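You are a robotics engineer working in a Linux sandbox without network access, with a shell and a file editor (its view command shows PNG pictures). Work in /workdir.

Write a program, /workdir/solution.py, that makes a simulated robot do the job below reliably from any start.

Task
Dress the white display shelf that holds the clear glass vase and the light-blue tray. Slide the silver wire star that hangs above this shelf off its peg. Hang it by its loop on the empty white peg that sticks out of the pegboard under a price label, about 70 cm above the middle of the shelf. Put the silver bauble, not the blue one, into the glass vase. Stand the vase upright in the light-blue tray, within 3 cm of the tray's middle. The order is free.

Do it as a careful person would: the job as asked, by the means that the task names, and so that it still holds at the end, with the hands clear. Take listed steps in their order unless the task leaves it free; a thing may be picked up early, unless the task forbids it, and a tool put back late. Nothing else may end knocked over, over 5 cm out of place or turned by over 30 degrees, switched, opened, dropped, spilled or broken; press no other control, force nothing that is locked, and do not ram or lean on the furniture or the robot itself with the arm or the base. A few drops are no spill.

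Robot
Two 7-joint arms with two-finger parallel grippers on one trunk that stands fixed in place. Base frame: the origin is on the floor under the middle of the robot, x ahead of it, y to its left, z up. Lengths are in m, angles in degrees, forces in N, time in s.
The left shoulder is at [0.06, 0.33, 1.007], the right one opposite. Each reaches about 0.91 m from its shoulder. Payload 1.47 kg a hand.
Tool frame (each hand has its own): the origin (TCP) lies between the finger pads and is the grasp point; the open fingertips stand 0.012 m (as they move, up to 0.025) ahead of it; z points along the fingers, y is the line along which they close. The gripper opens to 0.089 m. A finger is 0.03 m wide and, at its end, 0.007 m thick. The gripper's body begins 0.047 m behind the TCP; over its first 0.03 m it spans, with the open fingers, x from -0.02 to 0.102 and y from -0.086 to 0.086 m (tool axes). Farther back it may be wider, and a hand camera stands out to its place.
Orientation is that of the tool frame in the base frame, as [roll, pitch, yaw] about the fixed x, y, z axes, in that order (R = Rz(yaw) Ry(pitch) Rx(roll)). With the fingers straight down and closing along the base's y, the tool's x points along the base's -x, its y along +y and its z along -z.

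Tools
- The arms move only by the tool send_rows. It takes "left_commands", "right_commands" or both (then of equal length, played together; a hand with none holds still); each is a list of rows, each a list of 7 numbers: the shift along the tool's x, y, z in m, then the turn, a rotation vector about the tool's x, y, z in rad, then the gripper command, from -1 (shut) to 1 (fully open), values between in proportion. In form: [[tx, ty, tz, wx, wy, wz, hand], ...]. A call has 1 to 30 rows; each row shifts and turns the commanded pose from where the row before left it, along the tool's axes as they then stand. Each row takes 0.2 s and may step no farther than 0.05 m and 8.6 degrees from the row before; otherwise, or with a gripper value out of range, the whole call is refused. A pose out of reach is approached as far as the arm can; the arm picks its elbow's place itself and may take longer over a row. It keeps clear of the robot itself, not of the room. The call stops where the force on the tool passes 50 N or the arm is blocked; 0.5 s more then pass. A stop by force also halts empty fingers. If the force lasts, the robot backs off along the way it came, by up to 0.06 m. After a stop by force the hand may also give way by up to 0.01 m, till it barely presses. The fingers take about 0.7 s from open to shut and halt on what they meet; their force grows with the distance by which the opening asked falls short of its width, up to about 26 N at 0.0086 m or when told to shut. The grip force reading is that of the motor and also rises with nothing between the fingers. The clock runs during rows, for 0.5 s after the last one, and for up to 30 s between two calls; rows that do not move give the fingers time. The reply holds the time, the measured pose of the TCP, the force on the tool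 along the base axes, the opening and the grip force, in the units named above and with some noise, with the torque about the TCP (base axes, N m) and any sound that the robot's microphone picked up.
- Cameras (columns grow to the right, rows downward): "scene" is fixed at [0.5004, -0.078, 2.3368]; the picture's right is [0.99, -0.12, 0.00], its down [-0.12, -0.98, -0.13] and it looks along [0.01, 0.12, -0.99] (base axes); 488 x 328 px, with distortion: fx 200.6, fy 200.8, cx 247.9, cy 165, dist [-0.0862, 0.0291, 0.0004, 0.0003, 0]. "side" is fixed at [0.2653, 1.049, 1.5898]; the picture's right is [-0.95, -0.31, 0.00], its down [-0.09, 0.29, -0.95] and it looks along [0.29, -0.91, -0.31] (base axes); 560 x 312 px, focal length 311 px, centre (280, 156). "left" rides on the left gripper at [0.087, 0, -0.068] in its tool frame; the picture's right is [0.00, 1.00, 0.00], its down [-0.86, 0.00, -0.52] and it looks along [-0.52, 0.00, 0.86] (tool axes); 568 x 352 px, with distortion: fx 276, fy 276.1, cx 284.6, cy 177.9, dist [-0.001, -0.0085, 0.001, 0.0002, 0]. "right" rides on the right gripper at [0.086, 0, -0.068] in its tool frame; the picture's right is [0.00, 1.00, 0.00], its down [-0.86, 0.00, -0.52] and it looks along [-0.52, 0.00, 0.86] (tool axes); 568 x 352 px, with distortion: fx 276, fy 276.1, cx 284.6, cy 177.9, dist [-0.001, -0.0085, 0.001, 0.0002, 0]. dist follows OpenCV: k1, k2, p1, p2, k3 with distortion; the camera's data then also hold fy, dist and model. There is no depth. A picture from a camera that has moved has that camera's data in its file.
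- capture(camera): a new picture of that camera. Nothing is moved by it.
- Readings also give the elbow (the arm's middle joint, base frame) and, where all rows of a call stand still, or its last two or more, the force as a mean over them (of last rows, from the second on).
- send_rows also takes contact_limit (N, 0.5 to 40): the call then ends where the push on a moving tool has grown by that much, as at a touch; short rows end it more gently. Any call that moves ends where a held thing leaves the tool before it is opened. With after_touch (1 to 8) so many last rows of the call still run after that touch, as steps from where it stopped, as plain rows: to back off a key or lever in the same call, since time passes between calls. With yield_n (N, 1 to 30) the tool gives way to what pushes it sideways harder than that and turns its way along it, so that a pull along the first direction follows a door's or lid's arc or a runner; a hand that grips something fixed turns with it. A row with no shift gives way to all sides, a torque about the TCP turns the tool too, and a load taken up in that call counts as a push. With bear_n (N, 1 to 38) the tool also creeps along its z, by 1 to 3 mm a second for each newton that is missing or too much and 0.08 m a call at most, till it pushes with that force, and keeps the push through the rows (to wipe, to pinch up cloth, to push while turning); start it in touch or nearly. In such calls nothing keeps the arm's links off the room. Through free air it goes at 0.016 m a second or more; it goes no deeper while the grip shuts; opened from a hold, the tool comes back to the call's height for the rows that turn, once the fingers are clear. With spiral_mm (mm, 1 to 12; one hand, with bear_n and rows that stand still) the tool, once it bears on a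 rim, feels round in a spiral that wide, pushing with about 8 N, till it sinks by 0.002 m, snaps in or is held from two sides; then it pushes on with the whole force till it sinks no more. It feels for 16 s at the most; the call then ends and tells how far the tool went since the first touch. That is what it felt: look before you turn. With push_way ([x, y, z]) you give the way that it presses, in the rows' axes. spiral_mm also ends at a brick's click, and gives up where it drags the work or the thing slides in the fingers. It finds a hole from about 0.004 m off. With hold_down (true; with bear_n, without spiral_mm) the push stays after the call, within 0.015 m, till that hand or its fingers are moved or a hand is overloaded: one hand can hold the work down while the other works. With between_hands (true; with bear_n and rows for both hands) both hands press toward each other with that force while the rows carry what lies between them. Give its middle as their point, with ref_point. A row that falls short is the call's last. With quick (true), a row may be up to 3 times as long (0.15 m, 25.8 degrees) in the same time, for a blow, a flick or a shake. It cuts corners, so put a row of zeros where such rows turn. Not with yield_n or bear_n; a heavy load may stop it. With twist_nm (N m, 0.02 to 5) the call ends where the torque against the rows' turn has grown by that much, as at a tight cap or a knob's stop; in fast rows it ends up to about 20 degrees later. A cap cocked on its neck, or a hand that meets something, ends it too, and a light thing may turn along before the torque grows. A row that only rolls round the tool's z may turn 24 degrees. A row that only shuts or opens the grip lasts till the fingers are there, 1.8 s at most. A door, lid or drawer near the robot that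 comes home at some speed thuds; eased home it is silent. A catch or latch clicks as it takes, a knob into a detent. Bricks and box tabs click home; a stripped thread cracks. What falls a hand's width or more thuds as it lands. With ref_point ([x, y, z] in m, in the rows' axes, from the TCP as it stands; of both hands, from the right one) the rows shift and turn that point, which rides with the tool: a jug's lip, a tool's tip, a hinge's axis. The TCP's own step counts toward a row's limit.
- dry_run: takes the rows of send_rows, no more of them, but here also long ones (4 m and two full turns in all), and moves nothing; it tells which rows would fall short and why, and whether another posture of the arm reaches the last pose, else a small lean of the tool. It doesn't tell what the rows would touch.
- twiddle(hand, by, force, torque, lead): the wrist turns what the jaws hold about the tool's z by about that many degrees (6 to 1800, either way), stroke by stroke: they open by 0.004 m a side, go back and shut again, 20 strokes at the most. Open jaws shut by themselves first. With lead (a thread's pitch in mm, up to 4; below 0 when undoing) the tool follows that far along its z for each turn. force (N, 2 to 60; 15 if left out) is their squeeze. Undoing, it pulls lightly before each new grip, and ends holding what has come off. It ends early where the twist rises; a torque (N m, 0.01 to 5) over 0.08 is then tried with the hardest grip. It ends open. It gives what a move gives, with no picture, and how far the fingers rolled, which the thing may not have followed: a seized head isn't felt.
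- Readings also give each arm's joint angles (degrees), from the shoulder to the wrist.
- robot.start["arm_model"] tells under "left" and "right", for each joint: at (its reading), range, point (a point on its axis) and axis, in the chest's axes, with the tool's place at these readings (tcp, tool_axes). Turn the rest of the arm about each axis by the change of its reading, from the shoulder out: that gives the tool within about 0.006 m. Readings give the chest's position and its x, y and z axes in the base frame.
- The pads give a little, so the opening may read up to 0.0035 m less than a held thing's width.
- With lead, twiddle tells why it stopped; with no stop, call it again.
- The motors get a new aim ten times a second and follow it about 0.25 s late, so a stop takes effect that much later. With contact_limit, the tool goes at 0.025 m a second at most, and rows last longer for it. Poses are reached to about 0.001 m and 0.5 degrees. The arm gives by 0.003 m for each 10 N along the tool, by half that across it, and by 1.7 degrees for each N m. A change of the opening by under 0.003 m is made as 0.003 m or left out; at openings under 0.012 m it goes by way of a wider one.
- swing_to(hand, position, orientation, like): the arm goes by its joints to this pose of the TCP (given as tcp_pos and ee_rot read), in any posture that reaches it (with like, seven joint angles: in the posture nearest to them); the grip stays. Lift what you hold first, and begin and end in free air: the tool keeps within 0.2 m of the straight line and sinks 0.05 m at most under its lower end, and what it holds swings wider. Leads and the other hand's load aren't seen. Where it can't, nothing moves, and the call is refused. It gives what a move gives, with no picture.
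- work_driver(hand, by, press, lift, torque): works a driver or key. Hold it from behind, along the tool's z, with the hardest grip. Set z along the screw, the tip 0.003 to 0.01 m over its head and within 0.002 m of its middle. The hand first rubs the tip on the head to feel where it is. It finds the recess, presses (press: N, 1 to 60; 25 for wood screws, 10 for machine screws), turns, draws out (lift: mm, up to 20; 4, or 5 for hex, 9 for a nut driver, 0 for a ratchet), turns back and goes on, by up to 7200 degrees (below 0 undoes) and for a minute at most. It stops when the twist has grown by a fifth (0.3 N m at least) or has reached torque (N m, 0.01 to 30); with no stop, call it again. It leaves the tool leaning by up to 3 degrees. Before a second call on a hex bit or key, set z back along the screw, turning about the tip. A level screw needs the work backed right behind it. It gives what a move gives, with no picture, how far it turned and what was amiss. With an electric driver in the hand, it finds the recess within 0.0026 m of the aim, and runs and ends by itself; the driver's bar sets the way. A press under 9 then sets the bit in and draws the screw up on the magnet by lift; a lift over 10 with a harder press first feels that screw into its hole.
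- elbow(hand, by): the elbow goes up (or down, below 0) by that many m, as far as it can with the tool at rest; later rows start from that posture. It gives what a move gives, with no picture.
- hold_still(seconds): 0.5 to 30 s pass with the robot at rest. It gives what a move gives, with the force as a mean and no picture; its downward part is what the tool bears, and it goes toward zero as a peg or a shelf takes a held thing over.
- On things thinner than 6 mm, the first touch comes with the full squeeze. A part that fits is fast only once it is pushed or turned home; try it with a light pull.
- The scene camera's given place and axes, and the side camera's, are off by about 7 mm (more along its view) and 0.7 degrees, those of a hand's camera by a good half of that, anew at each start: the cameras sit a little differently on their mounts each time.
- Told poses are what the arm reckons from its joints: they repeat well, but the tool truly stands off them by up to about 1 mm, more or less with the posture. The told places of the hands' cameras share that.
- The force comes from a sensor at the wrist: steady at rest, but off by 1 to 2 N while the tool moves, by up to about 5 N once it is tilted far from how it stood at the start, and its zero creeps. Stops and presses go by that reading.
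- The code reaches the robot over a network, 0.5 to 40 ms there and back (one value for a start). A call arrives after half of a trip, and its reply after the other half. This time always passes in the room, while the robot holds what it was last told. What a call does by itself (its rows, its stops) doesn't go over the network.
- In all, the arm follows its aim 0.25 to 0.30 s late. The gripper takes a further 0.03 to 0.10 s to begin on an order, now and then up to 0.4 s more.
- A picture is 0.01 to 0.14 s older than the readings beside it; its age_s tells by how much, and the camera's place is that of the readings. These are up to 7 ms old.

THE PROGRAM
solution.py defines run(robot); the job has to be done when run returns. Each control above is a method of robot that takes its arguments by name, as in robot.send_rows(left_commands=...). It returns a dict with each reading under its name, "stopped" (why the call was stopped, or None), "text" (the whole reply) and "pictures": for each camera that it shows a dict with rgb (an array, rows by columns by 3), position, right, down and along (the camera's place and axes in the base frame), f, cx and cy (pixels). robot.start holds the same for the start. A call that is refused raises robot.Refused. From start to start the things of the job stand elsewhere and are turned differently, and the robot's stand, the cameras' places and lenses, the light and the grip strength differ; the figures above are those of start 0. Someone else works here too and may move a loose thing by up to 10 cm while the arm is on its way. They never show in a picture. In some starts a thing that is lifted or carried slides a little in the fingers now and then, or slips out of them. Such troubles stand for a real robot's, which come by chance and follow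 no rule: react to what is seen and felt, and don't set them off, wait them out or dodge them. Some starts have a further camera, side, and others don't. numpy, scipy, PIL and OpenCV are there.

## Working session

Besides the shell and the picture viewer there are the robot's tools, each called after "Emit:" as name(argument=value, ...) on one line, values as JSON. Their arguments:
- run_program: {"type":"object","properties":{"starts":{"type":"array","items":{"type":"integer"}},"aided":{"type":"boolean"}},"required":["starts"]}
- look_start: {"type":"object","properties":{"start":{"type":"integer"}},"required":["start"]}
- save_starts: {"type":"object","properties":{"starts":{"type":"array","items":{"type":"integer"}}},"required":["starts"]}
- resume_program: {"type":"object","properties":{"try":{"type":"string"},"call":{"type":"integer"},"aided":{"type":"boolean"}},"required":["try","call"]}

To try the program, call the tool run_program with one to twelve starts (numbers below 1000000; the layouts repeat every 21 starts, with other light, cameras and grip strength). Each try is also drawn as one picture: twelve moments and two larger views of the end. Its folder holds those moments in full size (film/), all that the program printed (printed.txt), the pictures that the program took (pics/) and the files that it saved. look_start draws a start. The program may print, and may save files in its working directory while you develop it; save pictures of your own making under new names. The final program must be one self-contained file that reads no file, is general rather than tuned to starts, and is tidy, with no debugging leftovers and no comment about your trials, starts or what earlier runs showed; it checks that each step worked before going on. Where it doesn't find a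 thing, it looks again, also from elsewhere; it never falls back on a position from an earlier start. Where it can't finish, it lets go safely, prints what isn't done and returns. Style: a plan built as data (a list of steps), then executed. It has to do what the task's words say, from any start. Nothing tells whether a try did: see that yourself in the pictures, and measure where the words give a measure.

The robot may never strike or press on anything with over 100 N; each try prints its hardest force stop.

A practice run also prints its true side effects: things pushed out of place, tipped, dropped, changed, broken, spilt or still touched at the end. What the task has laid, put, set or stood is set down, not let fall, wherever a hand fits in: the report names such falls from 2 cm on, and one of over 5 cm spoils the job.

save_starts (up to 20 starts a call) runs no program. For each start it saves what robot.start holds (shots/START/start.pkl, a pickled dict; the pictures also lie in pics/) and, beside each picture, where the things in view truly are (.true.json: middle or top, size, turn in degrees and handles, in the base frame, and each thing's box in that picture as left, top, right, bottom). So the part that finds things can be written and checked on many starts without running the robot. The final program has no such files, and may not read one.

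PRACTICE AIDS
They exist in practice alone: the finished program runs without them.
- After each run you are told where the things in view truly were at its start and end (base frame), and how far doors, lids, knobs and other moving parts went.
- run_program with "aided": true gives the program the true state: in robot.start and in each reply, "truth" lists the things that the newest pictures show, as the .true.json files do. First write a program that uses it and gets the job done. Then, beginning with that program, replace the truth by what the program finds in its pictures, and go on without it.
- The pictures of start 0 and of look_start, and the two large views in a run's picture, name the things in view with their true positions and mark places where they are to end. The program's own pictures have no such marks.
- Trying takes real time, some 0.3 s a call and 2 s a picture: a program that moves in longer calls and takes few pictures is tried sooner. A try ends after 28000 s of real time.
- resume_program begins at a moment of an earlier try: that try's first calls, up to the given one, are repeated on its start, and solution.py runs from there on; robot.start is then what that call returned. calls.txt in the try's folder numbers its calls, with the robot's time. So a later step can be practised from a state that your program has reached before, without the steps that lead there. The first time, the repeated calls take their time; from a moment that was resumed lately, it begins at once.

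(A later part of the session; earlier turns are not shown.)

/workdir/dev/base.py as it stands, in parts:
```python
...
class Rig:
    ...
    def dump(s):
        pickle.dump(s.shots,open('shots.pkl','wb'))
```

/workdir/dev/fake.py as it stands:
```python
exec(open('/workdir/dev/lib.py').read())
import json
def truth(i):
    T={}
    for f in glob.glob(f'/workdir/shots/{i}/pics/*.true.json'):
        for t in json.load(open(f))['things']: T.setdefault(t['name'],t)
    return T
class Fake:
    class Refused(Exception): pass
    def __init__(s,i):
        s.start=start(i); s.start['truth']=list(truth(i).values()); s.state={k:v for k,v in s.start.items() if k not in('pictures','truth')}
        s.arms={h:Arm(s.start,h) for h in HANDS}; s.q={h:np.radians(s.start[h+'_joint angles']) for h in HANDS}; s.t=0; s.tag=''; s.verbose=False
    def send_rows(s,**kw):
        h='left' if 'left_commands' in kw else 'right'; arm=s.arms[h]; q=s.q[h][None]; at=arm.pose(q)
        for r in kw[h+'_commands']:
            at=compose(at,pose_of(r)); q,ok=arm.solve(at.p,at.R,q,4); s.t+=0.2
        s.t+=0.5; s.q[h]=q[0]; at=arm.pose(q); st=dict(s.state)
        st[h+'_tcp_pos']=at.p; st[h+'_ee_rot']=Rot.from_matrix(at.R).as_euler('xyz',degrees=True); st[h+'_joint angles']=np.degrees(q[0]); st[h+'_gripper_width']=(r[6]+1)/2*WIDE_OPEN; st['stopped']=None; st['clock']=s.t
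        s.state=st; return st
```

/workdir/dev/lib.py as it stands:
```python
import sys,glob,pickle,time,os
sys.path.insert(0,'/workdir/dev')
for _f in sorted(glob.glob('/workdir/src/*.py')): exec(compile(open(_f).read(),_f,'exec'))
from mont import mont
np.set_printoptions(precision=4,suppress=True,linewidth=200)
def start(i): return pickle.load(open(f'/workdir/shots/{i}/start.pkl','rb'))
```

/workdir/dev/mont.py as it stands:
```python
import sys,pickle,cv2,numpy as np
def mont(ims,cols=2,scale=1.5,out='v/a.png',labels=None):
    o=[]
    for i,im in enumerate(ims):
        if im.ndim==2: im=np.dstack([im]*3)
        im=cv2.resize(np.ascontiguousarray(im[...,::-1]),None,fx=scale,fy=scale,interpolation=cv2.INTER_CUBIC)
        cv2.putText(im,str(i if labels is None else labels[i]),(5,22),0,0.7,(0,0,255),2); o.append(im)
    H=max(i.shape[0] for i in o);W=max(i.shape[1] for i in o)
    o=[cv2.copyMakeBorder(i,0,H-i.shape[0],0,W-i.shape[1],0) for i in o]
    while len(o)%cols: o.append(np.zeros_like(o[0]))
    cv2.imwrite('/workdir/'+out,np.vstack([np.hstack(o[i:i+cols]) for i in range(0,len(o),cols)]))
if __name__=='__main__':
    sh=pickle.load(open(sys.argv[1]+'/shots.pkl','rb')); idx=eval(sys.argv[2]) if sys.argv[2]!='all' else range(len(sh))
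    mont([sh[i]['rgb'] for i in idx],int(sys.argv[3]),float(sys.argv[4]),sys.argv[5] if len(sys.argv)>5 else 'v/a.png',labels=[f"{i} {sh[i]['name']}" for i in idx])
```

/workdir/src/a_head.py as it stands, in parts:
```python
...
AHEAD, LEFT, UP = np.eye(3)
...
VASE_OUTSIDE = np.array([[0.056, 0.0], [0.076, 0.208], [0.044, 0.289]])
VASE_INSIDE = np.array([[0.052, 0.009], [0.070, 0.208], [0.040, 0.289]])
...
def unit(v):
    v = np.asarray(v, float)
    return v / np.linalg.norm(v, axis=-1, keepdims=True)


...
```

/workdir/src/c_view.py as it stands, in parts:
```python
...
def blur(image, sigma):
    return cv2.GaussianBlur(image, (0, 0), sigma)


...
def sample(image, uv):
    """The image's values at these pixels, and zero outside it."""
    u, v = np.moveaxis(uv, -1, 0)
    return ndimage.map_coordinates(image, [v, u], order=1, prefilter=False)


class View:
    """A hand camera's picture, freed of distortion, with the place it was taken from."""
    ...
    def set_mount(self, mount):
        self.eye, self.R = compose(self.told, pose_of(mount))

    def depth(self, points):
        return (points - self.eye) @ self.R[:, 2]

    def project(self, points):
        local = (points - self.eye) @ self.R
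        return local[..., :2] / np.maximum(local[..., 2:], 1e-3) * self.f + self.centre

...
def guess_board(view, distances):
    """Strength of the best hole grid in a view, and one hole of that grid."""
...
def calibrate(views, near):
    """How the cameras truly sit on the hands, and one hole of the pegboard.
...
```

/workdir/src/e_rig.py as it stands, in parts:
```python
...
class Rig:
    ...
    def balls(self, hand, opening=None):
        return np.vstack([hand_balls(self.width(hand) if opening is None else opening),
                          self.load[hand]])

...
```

```bash
cd /workdir; for s in 4 12 10; do grep -o "dq [0-9]*" runs/010_start$s/log.txt | tr '\n' ' '; echo; done; python3 dev/mont.py runs/010_start12 "range(2,18)" 4 0.87
```

```text
dq 0 dq 0 dq 1 dq 0 dq 1 dq 0 dq 3 dq 1 dq 1 dq 2 dq 7 dq 4 dq 0 dq 0 dq 0 dq 1 dq 1 dq 1 dq 0 dq 1 dq 2 
dq 1 dq 0 dq 3 dq 1 dq 2 dq 0 dq 4 dq 1 dq 4 dq 1 dq 0 dq 1 dq 5 dq 4 dq 1 dq 1 dq 0 dq 4 dq 0 dq 1 
dq 1 dq 0 dq 1 dq 1 dq 0 dq 1 dq 1 dq 1 dq 1 dq 1 dq 0 dq 0 dq 1 dq 1 dq 2 dq 0 dq 1 dq 0 dq 0 
```

View /workdir/v/a.png

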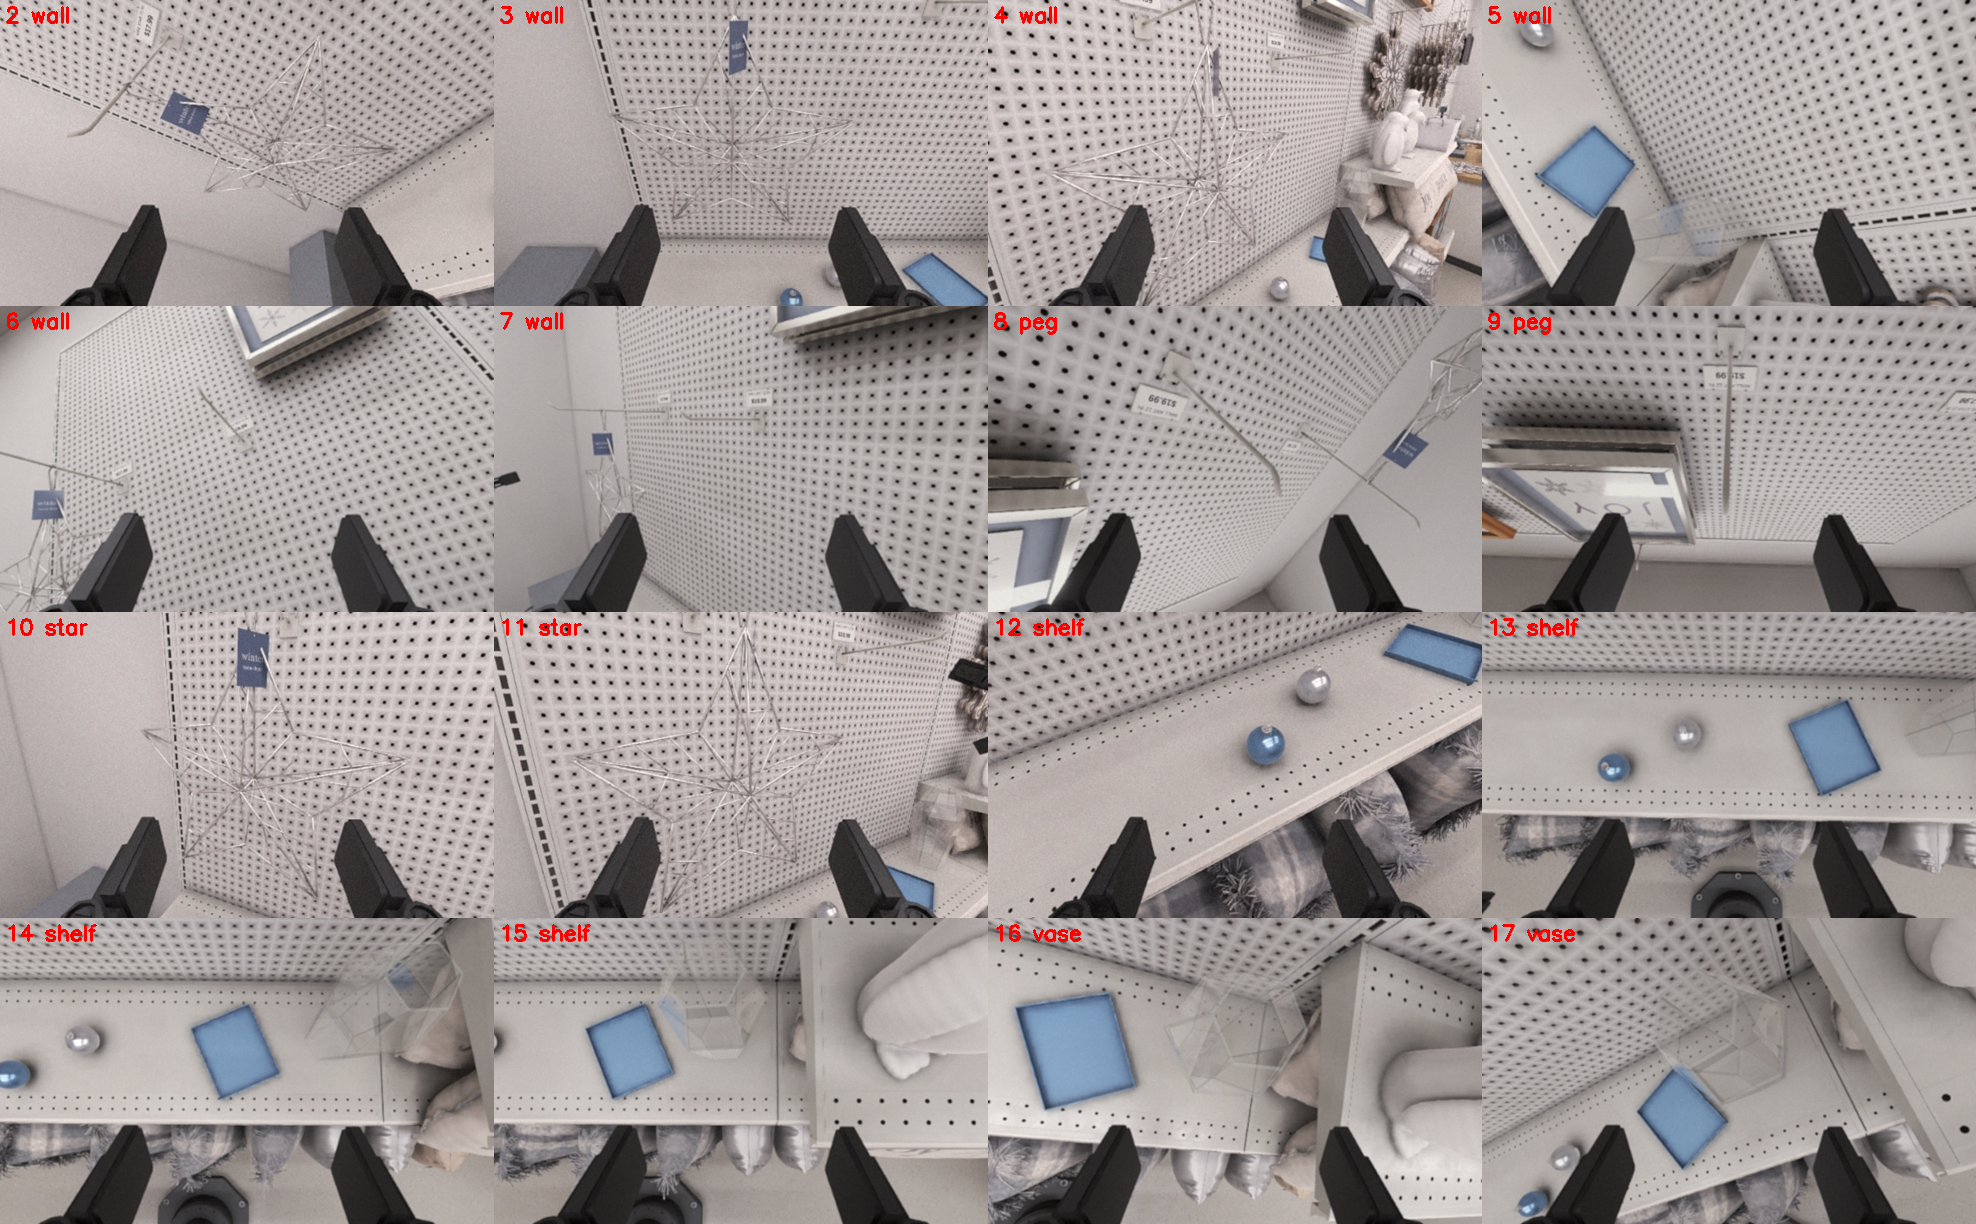

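Emit:
run_program(starts=[0,1,2,3,5,6,7,8,9], aided=true)

```text
start 0: the program ran to its end; ended at 76 s after 34 calls; force stops 0; side effects: none; picture: runs/011_start0/film.png
truly, at the start (base frame, m): wire star middle [0.596, 0.384, 1.275], turned -90.0 degrees; picture peg top [0.69, -0.011, 1.458], turned -90.0 degrees; round bauble middle [0.59, 0.142, 0.797], turned 109.0 degrees; vase top [0.557, -0.455, 0.772], turned 169.0 degrees; faceted glass vase middle [0.557, -0.455, 0.904], turned 169.0 degrees; weighing tray floor top [0.599, -0.022, 0.762], turned 7.0 degrees
truly, at the end (base frame, m): wire star middle [0.596, 0.384, 1.275], turned -90.0 degrees; picture peg top [0.69, -0.011, 1.458], turned -90.0 degrees; round bauble middle [0.59, 0.142, 0.797], turned 109.0 degrees; vase top [0.557, -0.455, 0.772], turned 169.0 degrees; faceted glass vase middle [0.557, -0.455, 0.904], turned 169.0 degrees; weighing tray floor top [0.599, -0.022, 0.762], turned 7.0 degrees; small glitter penguin middle [0.624, -0.663, 1.138], turned -60.0 degrees; round bauble middle [0.579, 0.23, 0.797], turned -90.0 degrees; small glitter penguin middle [0.691, -0.814, 1.138], turned -80.0 degrees
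[ 0.8001 -0.0053 -0.0045] 0.761 [[-1.0, -5.2, -3.5, -0.1, -0.4, -0.3], [-2.5, 1.9, -4.2, 0.2, 0.2, 0.1]]
calls 34 shots 18 clock 75.7 real 99 cpu 12

start 1: the program ran to its end; ended at 69 s after 33 calls; force stops 0; side effects: none; picture: runs/011_start1/film.png
truly, at the start (base frame, m): wire star middle [0.596, 0.334, 1.275], turned -90.0 degrees; picture peg top [0.69, -0.061, 1.458], turned -90.0 degrees; round bauble middle [0.669, -0.094, 0.797], turned 9.0 degrees; vase top [0.601, -0.467, 0.772], turned -91.0 degrees; faceted glass vase middle [0.601, -0.467, 0.904], turned -91.0 degrees; weighing tray floor top [0.684, -0.247, 0.762], turned -162.0 degrees
truly, at the end (base frame, m): wire star middle [0.596, 0.334, 1.275], turned -90.0 degrees; picture peg top [0.69, -0.061, 1.458], turned -90.0 degrees; round bauble middle [0.669, -0.094, 0.797], turned 9.0 degrees; vase top [0.601, -0.467, 0.772], turned -91.0 degrees; faceted glass vase middle [0.601, -0.467, 0.904], turned -91.0 degrees; weighing tray floor top [0.684, -0.247, 0.762], turned -162.0 degrees; small glitter penguin middle [0.624, -0.713, 1.138], turned -60.0 degrees; round bauble middle [0.579, 0.045, 0.797], turned -90.0 degrees; small glitter penguin middle [0.691, -0.864, 1.138], turned -80.0 degrees
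[ 0.8    -0.0036 -0.0041] 0.76 [[3.3, 2.4, 2.4, -0.5, 0.0, -0.3], [1.4, 0.8, 4.1, -0.3, 0.4, 0.1]]
calls 33 shots 18 clock 69.1 real 91 cpu 11

start 2: the program ran to its end; ended at 74 s after 34 calls; force stops 0; side effects: none; picture: runs/011_start2/film.png
truly, at the start (base frame, m): wire star middle [0.596, 0.484, 1.275], turned -90.0 degrees; picture peg top [0.69, 0.089, 1.458], turned -90.0 degrees; round bauble middle [0.751, 0.205, 0.797], turned -16.0 degrees; vase top [0.705, -0.325, 0.772], turned 46.0 degrees; faceted glass vase middle [0.705, -0.325, 0.904], turned 46.0 degrees; weighing tray floor top [0.654, -0.109, 0.762], turned 92.0 degrees; small glitter penguin middle [0.624, -0.563, 1.138], turned -60.0 degrees
truly, at the end (base frame, m): wire star middle [0.596, 0.484, 1.275], turned -90.0 degrees; picture peg top [0.69, 0.089, 1.458], turned -90.0 degrees; round bauble middle [0.751, 0.205, 0.797], turned -16.0 degrees; vase top [0.705, -0.325, 0.772], turned 46.0 degrees; faceted glass vase middle [0.705, -0.325, 0.904], turned 46.0 degrees; weighing tray floor top [0.654, -0.109, 0.762], turned 92.0 degrees; small glitter penguin middle [0.624, -0.563, 1.138], turned -60.0 degrees; round bauble middle [0.649, 0.3, 0.797], turned -90.0 degrees; small glitter penguin middle [0.691, -0.714, 1.138], turned -80.0 degrees; weighing tray middle [0.654, -0.109, 0.766], turned 92.0 degrees
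[ 0.8008 -0.0058 -0.0045] 0.759 [[0.6, 0.7, -4.4, -0.1, -0.0, 0.2], [2.8, 1.9, 1.3, 0.1, -0.1, 0.0]]
calls 34 shots 18 clock 74.4 real 95 cpu 10

start 3: the program ran to its end; ended at 72 s after 33 calls; force stops 0; side effects: none; picture: runs/011_start3/film.png
truly, at the start (base frame, m): wire star middle [0.596, 0.384, 1.275], turned -90.0 degrees; picture peg top [0.69, -0.011, 1.458], turned -90.0 degrees; round bauble middle [0.682, 0.332, 0.797], turned 168.0 degrees; vase top [0.554, -0.375, 0.772], turned 71.0 degrees; faceted glass vase middle [0.554, -0.375, 0.904], turned 71.0 degrees; weighing tray floor top [0.547, -0.097, 0.762], turned -176.0 degrees
truly, at the end (base frame, m): wire star middle [0.596, 0.384, 1.275], turned -90.0 degrees; picture peg top [0.69, -0.011, 1.458], turned -90.0 degrees; round bauble middle [0.682, 0.332, 0.797], turned 168.0 degrees; vase top [0.554, -0.375, 0.772], turned 71.0 degrees; faceted glass vase middle [0.554, -0.375, 0.904], turned 71.0 degrees; weighing tray floor top [0.547, -0.097, 0.762], turned -176.0 degrees; round bauble middle [0.579, 0.322, 0.797], turned -90.0 degrees; small glitter penguin middle [0.624, -0.663, 1.138], turned -60.0 degrees
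[ 0.7994 -0.0043 -0.0056] 0.761 [[6.9, -3.2, -1.4, -0.0, -0.0, -0.6], [-2.6, 0.5, 2.4, -0.1, 0.0, 0.2]]
calls 33 shots 18 clock 72.4 real 93 cpu 11

start 5: the program ran to its end; ended at 79 s after 34 calls; force stops 0; side effects: none; picture: runs/011_start5/film.png
truly, at the start (base frame, m): wire star middle [0.596, 0.484, 1.275], turned -90.0 degrees; picture peg top [0.69, 0.089, 1.458], turned -90.0 degrees; round bauble middle [0.73, -0.132, 0.797], turned 44.0 degrees; vase top [0.63, -0.321, 0.772], turned -42.0 degrees; faceted glass vase middle [0.63, -0.321, 0.904], turned -42.0 degrees; weighing tray floor top [0.586, 0.034, 0.762], turned -35.0 degrees; small glitter penguin middle [0.624, -0.563, 1.138], turned -60.0 degrees
truly, at the end (base frame, m): wire star middle [0.596, 0.484, 1.275], turned -90.0 degrees; picture peg top [0.69, 0.089, 1.458], turned -90.0 degrees; round bauble middle [0.73, -0.132, 0.797], turned 44.0 degrees; vase top [0.63, -0.321, 0.772], turned -42.0 degrees; faceted glass vase middle [0.63, -0.321, 0.904], turned -42.0 degrees; weighing tray floor top [0.586, 0.034, 0.762], turned -35.0 degrees; small glitter penguin middle [0.624, -0.563, 1.138], turned -60.0 degrees; round bauble middle [0.579, 0.197, 0.797], turned -90.0 degrees; small glitter penguin middle [0.691, -0.714, 1.138], turned -80.0 degrees
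[ 0.8003 -0.0057 -0.0054] 0.758 [[1.5, 2.7, -9.7, -0.1, 0.0, 0.4], [-2.1, 0.3, 4.6, -0.5, -0.1, 0.1]]
calls 34 shots 18 clock 78.9 real 101 cpu 11

start 6: the program ran to its end; ended at 76 s after 35 calls; force stops 0; side effects: none; picture: runs/011_start6/film.png
truly, at the start (base frame, m): wire star middle [0.546, 0.434, 1.275], turned -90.0 degrees; picture peg top [0.64, 0.039, 1.458], turned -90.0 degrees; round bauble middle [0.703, -0.096, 0.797], turned -4.0 degrees; vase top [0.499, -0.36, 0.772], turned 63.0 degrees; faceted glass vase middle [0.499, -0.36, 0.904], turned 63.0 degrees; weighing tray floor top [0.531, -0.08, 0.762], turned -30.0 degrees; small glitter penguin middle [0.574, -0.613, 1.138], turned -60.0 degrees
truly, at the end (base frame, m): wire star middle [0.546, 0.434, 1.275], turned -90.0 degrees; picture peg top [0.64, 0.039, 1.458], turned -90.0 degrees; round bauble middle [0.703, -0.096, 0.797], turned -4.0 degrees; vase top [0.499, -0.36, 0.772], turned 63.0 degrees; faceted glass vase middle [0.499, -0.36, 0.904], turned 63.0 degrees; weighing tray floor top [0.531, -0.08, 0.762], turned -30.0 degrees; small glitter penguin middle [0.574, -0.613, 1.138], turned -60.0 degrees; round bauble middle [0.529, 0.199, 0.797], turned -90.0 degrees
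wall no camera can be brought to that view
[ 0.7496 -0.0047 -0.0048] 0.759 [[2.4, -0.0, -0.9, -0.2, 0.2, -0.5], [2.4, -2.6, -1.9, 0.2, -0.3, 0.0]]
calls 35 shots 17 clock 75.9 real 96 cpu 11

start 7: the program ran to its end; ended at 74 s after 34 calls; force stops 0; side effects: none; picture: runs/011_start7/film.png
truly, at the start (base frame, m): wire star middle [0.546, 0.434, 1.275], turned -90.0 degrees; picture peg top [0.64, 0.039, 1.458], turned -90.0 degrees; round bauble middle [0.61, 0.271, 0.797], turned 80.0 degrees; vase top [0.554, -0.289, 0.772], turned -102.0 degrees; faceted glass vase middle [0.554, -0.289, 0.904], turned -102.0 degrees; weighing tray floor top [0.503, 0.068, 0.762], turned 173.0 degrees; small glitter penguin middle [0.574, -0.613, 1.138], turned -60.0 degrees
truly, at the end (base frame, m): wire star middle [0.546, 0.434, 1.275], turned -90.0 degrees; picture peg top [0.64, 0.039, 1.458], turned -90.0 degrees; round bauble middle [0.61, 0.271, 0.797], turned 80.0 degrees; vase top [0.554, -0.289, 0.772], turned -102.0 degrees; faceted glass vase middle [0.554, -0.289, 0.904], turned -102.0 degrees; weighing tray floor top [0.503, 0.068, 0.762], turned 173.0 degrees; round bauble middle [0.529, 0.399, 0.797], turned -90.0 degrees; small glitter penguin middle [0.574, -0.613, 1.138], turned -60.0 degrees
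wall no camera can be brought to that view
[ 0.7498 -0.0038 -0.0039] 0.761 [[5.2, 1.6, 4.4, -0.1, 0.5, 0.1], [1.4, -1.6, -5.3, 0.2, 0.1, 0.1]]
calls 34 shots 17 clock 74.3 real 93 cpu 10

start 8: the program ran to its end; ended at 72 s after 34 calls; force stops 0; side effects: none; picture: runs/011_start8/film.png
truly, at the start (base frame, m): wire star middle [0.496, 0.434, 1.275], turned -90.0 degrees; picture peg top [0.59, 0.039, 1.458], turned -90.0 degrees; round bauble middle [0.625, -0.092, 0.797], turned 63.0 degrees; vase top [0.487, -0.388, 0.772], turned -177.0 degrees; faceted glass vase middle [0.487, -0.388, 0.904], turned -177.0 degrees; weighing tray floor top [0.469, -0.212, 0.762], turned -90.0 degrees; small glitter penguin middle [0.524, -0.613, 1.138], turned -60.0 degrees
truly, at the end (base frame, m): wire star middle [0.496, 0.434, 1.275], turned -90.0 degrees; picture peg top [0.59, 0.039, 1.458], turned -90.0 degrees; round bauble middle [0.625, -0.092, 0.797], turned 63.0 degrees; vase top [0.487, -0.388, 0.772], turned -177.0 degrees; faceted glass vase middle [0.487, -0.388, 0.904], turned -177.0 degrees; weighing tray floor top [0.469, -0.212, 0.762], turned -90.0 degrees; small glitter penguin middle [0.524, -0.613, 1.138], turned -60.0 degrees; round bauble middle [0.479, 0.148, 0.797], turned -90.0 degrees; weighing tray middle [0.469, -0.212, 0.766], turned -90.0 degrees; small glitter penguin middle [0.591, -0.764, 1.138], turned -80.0 degrees
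wall no camera can be brought to that view
[ 0.6992 -0.005  -0.0054] 0.76 [[1.2, 0.8, 6.6, 0.2, -0.2, -0.2], [0.0, 2.6, -4.0, 0.0, 0.0, 0.1]]
calls 34 shots 17 clock 71.7 real 93 cpu 11

start 9: the program ran to its end; ended at 64 s after 35 calls; force stops 0; side effects: none; picture: runs/011_start9/film.png
truly, at the start (base frame, m): wire star middle [0.546, 0.384, 1.275], turned -90.0 degrees; picture peg top [0.64, -0.011, 1.458], turned -90.0 degrees; round bauble middle [0.541, 0.05, 0.797], turned 19.0 degrees; vase top [0.554, -0.375, 0.772], turned -179.0 degrees; faceted glass vase middle [0.554, -0.375, 0.904], turned -179.0 degrees; weighing tray floor top [0.5, -0.147, 0.762], turned 173.0 degrees; small glitter penguin middle [0.574, -0.663, 1.138], turned -60.0 degrees
truly, at the end (base frame, m): wire star middle [0.546, 0.384, 1.275], turned -90.0 degrees; picture peg top [0.64, -0.011, 1.458], turned -90.0 degrees; round bauble middle [0.541, 0.05, 0.797], turned 19.0 degrees; vase top [0.554, -0.375, 0.772], turned -179.0 degrees; faceted glass vase middle [0.554, -0.375, 0.904], turned -179.0 degrees; weighing tray floor top [0.5, -0.147, 0.762], turned 173.0 degrees; small glitter penguin middle [0.574, -0.663, 1.138], turned -60.0 degrees; round bauble middle [0.636, 0.2, 0.797], turned -90.0 degrees; weighing tray middle [0.5, -0.147, 0.766], turned 173.0 degrees
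[ 0.7502 -0.0051 -0.0039] 0.76 [[0.2, -0.4, 9.7, 0.1, 0.2, -0.4], [4.8, 1.3, 1.0, 0.1, 0.3, -0.3]]
calls 35 shots 18 clock 63.9 real 82 cpu 9
```

Emit:
run_program(starts=[11,13,14,15,16,17,18,19,20], aided=true)

```text
start 11: the program ran to its end; ended at 73 s after 34 calls; force stops 0; side effects: none; picture: runs/012_start11/film.png
truly, at the start (base frame, m): wire star middle [0.546, 0.384, 1.275], turned -90.0 degrees; picture peg top [0.64, -0.011, 1.458], turned -90.0 degrees; round bauble middle [0.558, 0.118, 0.797], turned 50.0 degrees; vase top [0.583, -0.378, 0.772], turned 87.0 degrees; faceted glass vase middle [0.583, -0.378, 0.904], turned 87.0 degrees; weighing tray floor top [0.568, -0.051, 0.762], turned 178.0 degrees; small glitter penguin middle [0.574, -0.663, 1.138], turned -60.0 degrees
truly, at the end (base frame, m): wire star middle [0.546, 0.384, 1.275], turned -90.0 degrees; picture peg top [0.64, -0.011, 1.458], turned -90.0 degrees; round bauble middle [0.558, 0.118, 0.797], turned 50.0 degrees; vase top [0.583, -0.378, 0.772], turned 87.0 degrees; faceted glass vase middle [0.583, -0.378, 0.904], turned 87.0 degrees; weighing tray floor top [0.568, -0.051, 0.762], turned 178.0 degrees; small glitter penguin middle [0.574, -0.663, 1.138], turned -60.0 degrees; round bauble middle [0.653, 0.2, 0.797], turned -90.0 degrees
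wall no camera can be brought to that view
[ 0.75   -0.0036 -0.0031] 0.761 [[3.8, 4.2, -3.3, 0.1, 0.2, 0.3], [2.5, -4.1, -1.8, -0.0, -0.2, 0.2]]
calls 34 shots 17 clock 72.5 real 95 cpu 10

start 13: the program ran to its end; ended at 73 s after 34 calls; force stops 0; side effects: none; picture: runs/012_start13/film.png
truly, at the start (base frame, m): wire star middle [0.596, 0.434, 1.275], turned -90.0 degrees; picture peg top [0.69, 0.039, 1.458], turned -90.0 degrees; round bauble middle [0.645, 0.263, 0.797], turned 40.0 degrees; vase top [0.61, -0.091, 0.772], turned -180.0 degrees; faceted glass vase middle [0.61, -0.091, 0.904], turned -180.0 degrees; weighing tray floor top [0.618, 0.111, 0.762], turned 7.0 degrees; small glitter penguin middle [0.624, -0.613, 1.138], turned -60.0 degrees
truly, at the end (base frame, m): wire star middle [0.596, 0.434, 1.275], turned -90.0 degrees; picture peg top [0.69, 0.039, 1.458], turned -90.0 degrees; round bauble middle [0.645, 0.263, 0.797], turned 40.0 degrees; vase top [0.61, -0.091, 0.772], turned -180.0 degrees; faceted glass vase middle [0.61, -0.091, 0.904], turned -180.0 degrees; weighing tray floor top [0.618, 0.111, 0.762], turned 7.0 degrees; round bauble middle [0.579, 0.431, 0.797], turned -90.0 degrees; weighing tray middle [0.618, 0.111, 0.766], turned 7.0 degrees
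[ 0.8007 -0.0042 -0.004 ] 0.76 [[1.5, -3.3, -3.4, -0.1, 0.1, -0.2], [1.3, 0.5, 5.5, -0.2, 0.4, 0.2]]
calls 34 shots 18 clock 73.4 real 99 cpu 10

start 14: the program ran to its end; ended at 75 s after 37 calls; force stops 0; side effects: none; picture: runs/012_start14/film.png
truly, at the start (base frame, m): wire star middle [0.546, 0.484, 1.275], turned -90.0 degrees; picture peg top [0.64, 0.089, 1.458], turned -90.0 degrees; round bauble middle [0.682, 0.043, 0.797], turned -91.0 degrees; vase top [0.608, -0.351, 0.772], turned 44.0 degrees; faceted glass vase middle [0.608, -0.351, 0.904], turned 44.0 degrees; weighing tray floor top [0.514, 0.177, 0.762], turned 180.0 degrees; small glitter penguin middle [0.574, -0.563, 1.138], turned -60.0 degrees
truly, at the end (base frame, m): wire star middle [0.546, 0.484, 1.275], turned -90.0 degrees; picture peg top [0.64, 0.089, 1.458], turned -90.0 degrees; round bauble middle [0.682, 0.043, 0.797], turned -91.0 degrees; vase top [0.608, -0.351, 0.772], turned 44.0 degrees; faceted glass vase middle [0.608, -0.351, 0.904], turned 44.0 degrees; weighing tray floor top [0.514, 0.177, 0.762], turned 180.0 degrees; small glitter penguin middle [0.574, -0.563, 1.138], turned -60.0 degrees; round bauble middle [0.529, 0.367, 0.797], turned -90.0 degrees; weighing tray middle [0.514, 0.177, 0.766], turned 180.0 degrees; small glitter penguin middle [0.641, -0.714, 1.138], turned -80.0 degrees
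[ 0.751  -0.0042 -0.0058] 0.759 [[1.6, -1.8, 1.1, -0.2, -0.0, 0.3], [2.5, 2.3, 8.4, -0.1, -0.1, -0.4]]
calls 37 shots 18 clock 74.8 real 101 cpu 10

start 15: the program ran to its end; ended at 71 s after 34 calls; force stops 0; side effects: none; picture: runs/012_start15/film.png
truly, at the start (base frame, m): wire star middle [0.546, 0.384, 1.275], turned -90.0 degrees; picture peg top [0.64, -0.011, 1.458], turned -90.0 degrees; round bauble middle [0.627, -0.069, 0.797], turned -54.0 degrees; vase top [0.581, -0.467, 0.772], turned 87.0 degrees; faceted glass vase middle [0.581, -0.467, 0.904], turned 87.0 degrees; weighing tray floor top [0.582, -0.267, 0.762], turned 155.0 degrees; small glitter penguin middle [0.574, -0.663, 1.138], turned -60.0 degrees
truly, at the end (base frame, m): wire star middle [0.546, 0.384, 1.275], turned -90.0 degrees; picture peg top [0.64, -0.011, 1.458], turned -90.0 degrees; round bauble middle [0.627, -0.069, 0.797], turned -54.0 degrees; vase top [0.581, -0.467, 0.772], turned 87.0 degrees; faceted glass vase middle [0.581, -0.467, 0.904], turned 87.0 degrees; weighing tray floor top [0.582, -0.267, 0.762], turned 155.0 degrees; small glitter penguin middle [0.574, -0.663, 1.138], turned -60.0 degrees; small glitter penguin middle [0.641, -0.814, 1.138], turned -80.0 degrees; round bauble middle [0.529, 0.129, 0.797], turned -90.0 degrees; weighing tray middle [0.582, -0.267, 0.766], turned 155.0 degrees
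wall no camera can be brought to that view
[ 0.7501 -0.0033 -0.0048] 0.759 [[-3.8, -0.6, 1.8, -0.4, 0.2, 0.3], [2.2, 1.3, 5.2, -0.5, -0.1, 0.2]]
calls 34 shots 17 clock 71.0 real 90 cpu 10

start 16: the program ran to its end; ended at 74 s after 34 calls; force stops 0; side effects: none; picture: runs/012_start16/film.png
truly, at the start (base frame, m): wire star middle [0.646, 0.434, 1.275], turned -90.0 degrees; picture peg top [0.74, 0.039, 1.458], turned -90.0 degrees; round bauble middle [0.72, 0.152, 0.797], turned -23.0 degrees; vase top [0.769, -0.248, 0.772], turned 99.0 degrees; faceted glass vase middle [0.769, -0.248, 0.904], turned 99.0 degrees; weighing tray floor top [0.738, -0.038, 0.762], turned -44.0 degrees
truly, at the end (base frame, m): wire star middle [0.646, 0.434, 1.275], turned -90.0 degrees; picture peg top [0.74, 0.039, 1.458], turned -90.0 degrees; round bauble middle [0.72, 0.152, 0.797], turned -23.0 degrees; vase top [0.769, -0.248, 0.772], turned 99.0 degrees; faceted glass vase middle [0.769, -0.248, 0.904], turned 99.0 degrees; weighing tray floor top [0.738, -0.038, 0.762], turned -44.0 degrees; round bauble middle [0.629, 0.334, 0.797], turned -90.0 degrees; small glitter penguin middle [0.674, -0.613, 1.138], turned -60.0 degrees; weighing tray middle [0.738, -0.038, 0.766], turned -44.0 degrees
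[ 0.8497 -0.0045 -0.0025] 0.762 [[3.5, -4.7, 3.6, -0.6, -0.4, 0.3], [-1.4, 2.2, 3.3, -0.0, 0.2, -0.4]]
calls 34 shots 18 clock 74.2 real 101 cpu 9

start 17: the program ran to its end; ended at 76 s after 34 calls; force stops 0; side effects: none; picture: runs/012_start17/film.png
truly, at the start (base frame, m): wire star middle [0.596, 0.434, 1.275], turned -90.0 degrees; picture peg top [0.69, 0.039, 1.458], turned -90.0 degrees; round bauble middle [0.637, 0.029, 0.797], turned 119.0 degrees; vase top [0.648, -0.402, 0.772], turned -17.0 degrees; faceted glass vase middle [0.648, -0.402, 0.904], turned -17.0 degrees; weighing tray floor top [0.633, -0.163, 0.762], turned -20.0 degrees; small glitter penguin middle [0.624, -0.613, 1.138], turned -60.0 degrees
truly, at the end (base frame, m): wire star middle [0.596, 0.434, 1.275], turned -90.0 degrees; picture peg top [0.69, 0.039, 1.458], turned -90.0 degrees; round bauble middle [0.637, 0.029, 0.797], turned 119.0 degrees; vase top [0.648, -0.402, 0.772], turned -17.0 degrees; faceted glass vase middle [0.648, -0.402, 0.904], turned -17.0 degrees; weighing tray floor top [0.633, -0.163, 0.762], turned -20.0 degrees; small glitter penguin middle [0.624, -0.613, 1.138], turned -60.0 degrees; round bauble middle [0.579, 0.211, 0.797], turned -90.0 degrees; small glitter penguin middle [0.691, -0.764, 1.138], turned -80.0 degrees; weighing tray middle [0.633, -0.163, 0.766], turned -20.0 degrees
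[ 0.8013 -0.0053 -0.0038] 0.761 [[3.7, 0.4, 2.2, 0.3, -0.2, -0.1], [0.2, 2.6, -7.4, 0.2, 0.2, 0.2]]
calls 34 shots 18 clock 76.0 real 98 cpu 10

start 18: the program ran to its end; ended at 76 s after 36 calls; force stops 0; side effects: none; picture: runs/012_start18/film.png
truly, at the start (base frame, m): wire star middle [0.546, 0.434, 1.275], turned -90.0 degrees; picture peg top [0.64, 0.039, 1.458], turned -90.0 degrees; round bauble middle [0.618, 0.357, 0.797], turned -148.0 degrees; vase top [0.669, -0.243, 0.772], turned 28.0 degrees; faceted glass vase middle [0.669, -0.243, 0.904], turned 28.0 degrees; weighing tray floor top [0.521, 0.041, 0.762], turned -179.0 degrees; small glitter penguin middle [0.574, -0.613, 1.138], turned -60.0 degrees
truly, at the end (base frame, m): wire star middle [0.546, 0.434, 1.275], turned -90.0 degrees; picture peg top [0.64, 0.039, 1.458], turned -90.0 degrees; round bauble middle [0.618, 0.357, 0.797], turned -148.0 degrees; vase top [0.669, -0.243, 0.772], turned 28.0 degrees; faceted glass vase middle [0.669, -0.243, 0.904], turned 28.0 degrees; weighing tray floor top [0.521, 0.041, 0.762], turned -179.0 degrees; round bauble middle [0.529, 0.358, 0.797], turned -90.0 degrees; small glitter penguin middle [0.574, -0.613, 1.138], turned -60.0 degrees
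[ 0.75   -0.0048 -0.0043] 0.761 [[5.9, -1.3, -1.0, -0.2, -0.5, -0.2], [3.3, 7.2, -2.8, 0.0, 0.3, 0.2]]
calls 36 shots 18 clock 76.4 real 99 cpu 10

start 19: the program ran to its end; ended at 71 s after 34 calls; force stops 0; side effects: none; picture: runs/012_start19/film.png
truly, at the start (base frame, m): wire star middle [0.546, 0.384, 1.275], turned -90.0 degrees; picture peg top [0.64, -0.011, 1.458], turned -90.0 degrees; round bauble middle [0.625, 0.031, 0.797], turned 6.0 degrees; vase top [0.57, -0.448, 0.772], turned -162.0 degrees; faceted glass vase middle [0.57, -0.448, 0.904], turned -162.0 degrees; weighing tray floor top [0.577, -0.171, 0.762], turned -65.0 degrees; small glitter penguin middle [0.574, -0.663, 1.138], turned -60.0 degrees
truly, at the end (base frame, m): wire star middle [0.546, 0.384, 1.275], turned -90.0 degrees; picture peg top [0.64, -0.011, 1.458], turned -90.0 degrees; round bauble middle [0.625, 0.031, 0.797], turned 6.0 degrees; vase top [0.57, -0.448, 0.772], turned -162.0 degrees; faceted glass vase middle [0.57, -0.448, 0.904], turned -162.0 degrees; weighing tray floor top [0.577, -0.171, 0.762], turned -65.0 degrees; small glitter penguin middle [0.574, -0.663, 1.138], turned -60.0 degrees; round bauble middle [0.529, 0.17, 0.797], turned -90.0 degrees; small glitter penguin middle [0.641, -0.814, 1.138], turned -80.0 degrees
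wall no camera can be brought to that view
[ 0.7509 -0.0051 -0.0033] 0.76 [[5.3, -1.7, 9.3, -0.2, -0.3, 0.0], [1.1, -5.8, -1.5, 0.2, -0.2, 0.3]]
calls 34 shots 17 clock 71.0 real 93 cpu 10

start 20: the program ran to its end; ended at 78 s after 34 calls; force stops 0; side effects: none; picture: runs/012_start20/film.png
truly, at the start (base frame, m): wire star middle [0.596, 0.484, 1.275], turned -90.0 degrees; picture peg top [0.69, 0.089, 1.458], turned -90.0 degrees; round bauble middle [0.755, 0.162, 0.797], turned -51.0 degrees; vase top [0.568, -0.269, 0.772], turned 145.0 degrees; faceted glass vase middle [0.568, -0.269, 0.904], turned 145.0 degrees; weighing tray floor top [0.575, -0.024, 0.762], turned 85.0 degrees; small glitter penguin middle [0.624, -0.563, 1.138], turned -60.0 degrees
truly, at the end (base frame, m): wire star middle [0.596, 0.484, 1.275], turned -90.0 degrees; picture peg top [0.69, 0.089, 1.458], turned -90.0 degrees; round bauble middle [0.755, 0.162, 0.797], turned -51.0 degrees; vase top [0.568, -0.269, 0.772], turned 145.0 degrees; faceted glass vase middle [0.568, -0.269, 0.904], turned 145.0 degrees; weighing tray floor top [0.575, -0.024, 0.762], turned 85.0 degrees; small glitter penguin middle [0.624, -0.563, 1.138], turned -60.0 degrees; round bauble middle [0.646, 0.3, 0.797], turned -90.0 degrees; weighing tray middle [0.575, -0.024, 0.766], turned 85.0 degrees
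[ 0.7999 -0.0062 -0.0029] 0.761 [[0.1, -1.9, 5.1, -0.2, 0.0, 0.1], [2.0, 0.9, -6.2, -0.0, 0.1, 0.1]]
calls 34 shots 18 clock 78.1 real 103 cpu 10
```

```bash
cd /workdir; cat > dev/data.py <<'E'
exec(open('/workdir/dev/fake.py').read())
def survey_dir(i): return sorted(glob.glob(f'/workdir/runs/01[012]_start{i}'))[-1]
def load(d):
    sh=pickle.load(open(d+'/shots.pkl','rb')); vs=[]
    for p in sh:
        v=View(p,p['cam'],np.zeros(6)); v.tag=p['name']; v.truth=p['truth']; v.state=p['state']; vs.append(v)
    f=d+'/cal.pkl'
    if not os.path.exists(f):
        X=max((guess_board(v,np.arange(0.55,1.1,0.002)) for v in vs[:2]),key=lambda g:g[0])[1][0]
        pickle.dump(calibrate(vs[:18],X),open(f,'wb'))
    m,b=pickle.load(open(f,'rb'))
    for v in vs: v.set_mount(m[v.hand])
    return vs,m,b
def things(vs):
    T={}; balls=[]
    for v in vs:
        for t in (v.truth['things'] if isinstance(v.truth,dict) else v.truth or []):
            if t['name']=='round bauble' and not any(np.allclose(t['centre'],b,atol=0.01) for b in balls): balls.append(t['centre'])
            T.setdefault(t['name'],t)
    T['balls']=balls; return T
def u8(a): return np.clip(a,0,255).astype(np.uint8)
def draw(v,segs,S=2,col=(255,0,0),im=None):
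    if im is None: im=cv2.resize(u8(v.rgb),None,fx=S,fy=S,interpolation=cv2.INTER_CUBIC)
    for a,b in segs:
        if v.depth(a)>0.02 and v.depth(b)>0.02:
            uv=((v.project(np.array([a,b]))+0.5)*S-0.5)*16; cv2.line(im,tuple(uv[0].astype(int)),tuple(uv[1].astype(int)),col,1,cv2.LINE_AA,4)
    return im
E
cat > dev/u4.py <<'E'
exec(open('/workdir/dev/data.py').read())
import collections
def ring(R,z,yaw): a=yaw+np.arange(6)*np.pi/3; return np.c_[R*np.cos(a),R*np.sin(a),np.full(6,z)]
prof=collections.defaultdict(list); offs=np.arange(-8,8.1,1.0); ims=[]
for i in range(21):
    vs,m,b=load(survey_dir(i)); T=things(vs); t=T['faceted glass vase']; c=np.array([*t['centre'][:2],0.76]); yaw=np.radians(t['yaw'])
    for v in vs:
        if v.tag!='vase': continue
        for side,rings in (('out',VASE_OUTSIDE),('in',VASE_INSIDE)):
            rr=[ring(R,z,yaw)+c for R,z in rings]
            for k in range(6):
                E={'base':(rr[0][k],rr[0][k-1]),'belly':(rr[1][k],rr[1][k-1]),'rim':(rr[2][k],rr[2][k-1]),'low':(rr[0][k],rr[1][k]),'up':(rr[1][k],rr[2][k])}
                for n,(a,bb) in E.items():
                    uv=v.project(np.linspace(a,bb,20)[3:-3]); d=uv[-1]-uv[0]
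                    if np.linalg.norm(d)<8 or sample(v.free,uv).min()<1: continue
                    nn=unit([d[1],-d[0]]); mid=(a+bb)/2; out=unit((mid-c)*[1,1,0]); 
                    if (v.project(mid+0.001*out)-v.project(mid))@nn<0: nn=-nn
                    p=np.median(sample(v.gray,uv[:,None]+offs[:,None]*nn),0); far='far' if out@(mid-v.eye)>0 else 'near'
                    prof[side,n,far].append(100*(p/p.mean()-1))
        if i in (1,5,9,12,16,18) and len(ims)<12:
            g=v.gray-blur(v.gray,6); uv=v.project(c+0.17*UP).astype(int); pad=np.pad(u8(128+g*900/v.level),120)
            ims.append(pad[uv[1]:uv[1]+240,uv[0]:uv[0]+240])
np.set_printoptions(precision=1,suppress=True,linewidth=200)
for k in sorted(prof): a=np.array(prof[k]); print('%-22s'%' '.join(k),len(a),np.median(a,0))
mont(ims,6,1.35)
E
python3 dev/u4.py
```

```text
in base far            162 [-0.1  0.   0.2  0.3  0.4  0.9  0.4 -1.7 -2.5 -1.9 -0.4  1.1  1.1  1.1  1.   1.   1.2]
in base near           90 [-2.5 -2.  -1.4 -0.8 -1.3 -1.7 -2.8 -3.3 -2.5 -1.7 -0.6  2.1  3.4  4.1  4.5  4.9  4.9]
in belly far           173 [-0.9 -0.8 -0.7 -0.5 -0.2 -0.   0.3  0.3 -1.  -1.7  0.4  1.6  1.1  0.7  1.4  1.4  1.3]
in belly near          79 [-1.1 -1.  -0.8 -0.5 -0.7 -0.4 -0.6 -0.2 -0.8 -2.  -1.6 -1.4 -0.5  0.6  2.5  5.4  6.9]
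in low far             174 [ 0.5  0.5  0.5  0.7  0.6  0.6 -0.7 -3.8 -5.9 -4.5 -0.8  1.5  1.9  2.3  2.3  2.2  2.2]
in low near            64 [-0.8 -0.2  0.6  1.2  1.7  2.   1.4  0.7 -1.9 -1.6 -2.2 -1.  -1.6 -0.7  0.3  0.4  0.9]
in rim far             152 [ 0.6  0.8  0.9  1.   1.   0.8 -0.1  0.3  0.9  0.9 -0.1 -1.5 -1.3 -1.1 -1.  -0.8 -1.3]
in rim near            100 [-0.4 -0.5 -0.5 -0.7 -0.4 -0.7 -0.6 -0.5 -0.1  1.9  3.1  3.4  2.7  0.9 -0.9 -1.8 -1.6]
in up far              167 [ 1.7  1.5  1.8  1.8  2.1  1.6 -0.2 -2.1 -3.  -1.5  0.4  0.5  0.9  0.3  0.7  1.2  0.7]
in up near             85 [ 0.4  0.7  0.6  0.8  0.5 -0.  -1.1 -2.9 -3.8 -2.5 -0.3  0.4  1.1  1.9  3.2  3.2  3.4]
out base far           165 [-0.1  0.  -0.   0.2  0.3  0.3 -0.3 -1.3 -1.6 -0.5  0.9  0.9  0.9  0.9  0.8  0.8  0.8]
out base near          87 [-2.4 -1.8 -2.4 -2.9 -4.  -5.  -3.3 -2.6  0.1  1.6  2.2  3.   3.2  3.3  3.3  3.7  4.4]
out belly far          182 [-0.2  0.2 -0.1 -0.6 -2.2 -1.4  0.7  0.9 -0.   1.   1.4  1.5  1.   0.9  0.3 -0.1 -0.3]
out belly near         70 [-4.2 -5.4 -5.1 -6.6 -5.4 -4.1 -3.  -2.6  0.   2.2  5.2  5.1  5.4  5.9  6.2  6.7  6.1]
out low far            185 [ 0.   0.2  0.3 -0.2 -2.  -3.2 -3.8 -5.2 -2.2  1.1  2.2  2.2  2.1  2.1  2.1  2.   1.8]
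out low near           51 [ 2.7  2.5  2.   1.5  1.1  0.5 -2.6 -3.9 -2.9 -1.7 -0.9 -0.6 -0.3 -0.2  0.1  0.1  0.5]
out rim far            156 [ 0.7  1.   0.3  0.4  1.2  0.8 -0.  -0.6 -0.3 -0.2 -0.3 -0.2 -0.5 -0.6 -0.9 -0.6 -0.9]
out rim near           95 [ 0.   0.  -0.1  0.6  1.8  3.1  4.2  3.2  1.1 -0.1 -1.4 -1.6 -1.5 -1.7 -1.4 -1.2 -1.2]
out up far             174 [ 2.7  2.1  0.7 -0.1  0.3  0.  -1.  -1.1 -1.  -0.1  0.7  1.3  1.5  0.9  0.6  0.5  0.5]
out up near            78 [ 0.5  1.1  0.8 -0.8 -2.9 -2.8 -2.4 -0.7  0.   0.9  1.6  1.8  2.   2.1  1.8  1.8  1.9]
```

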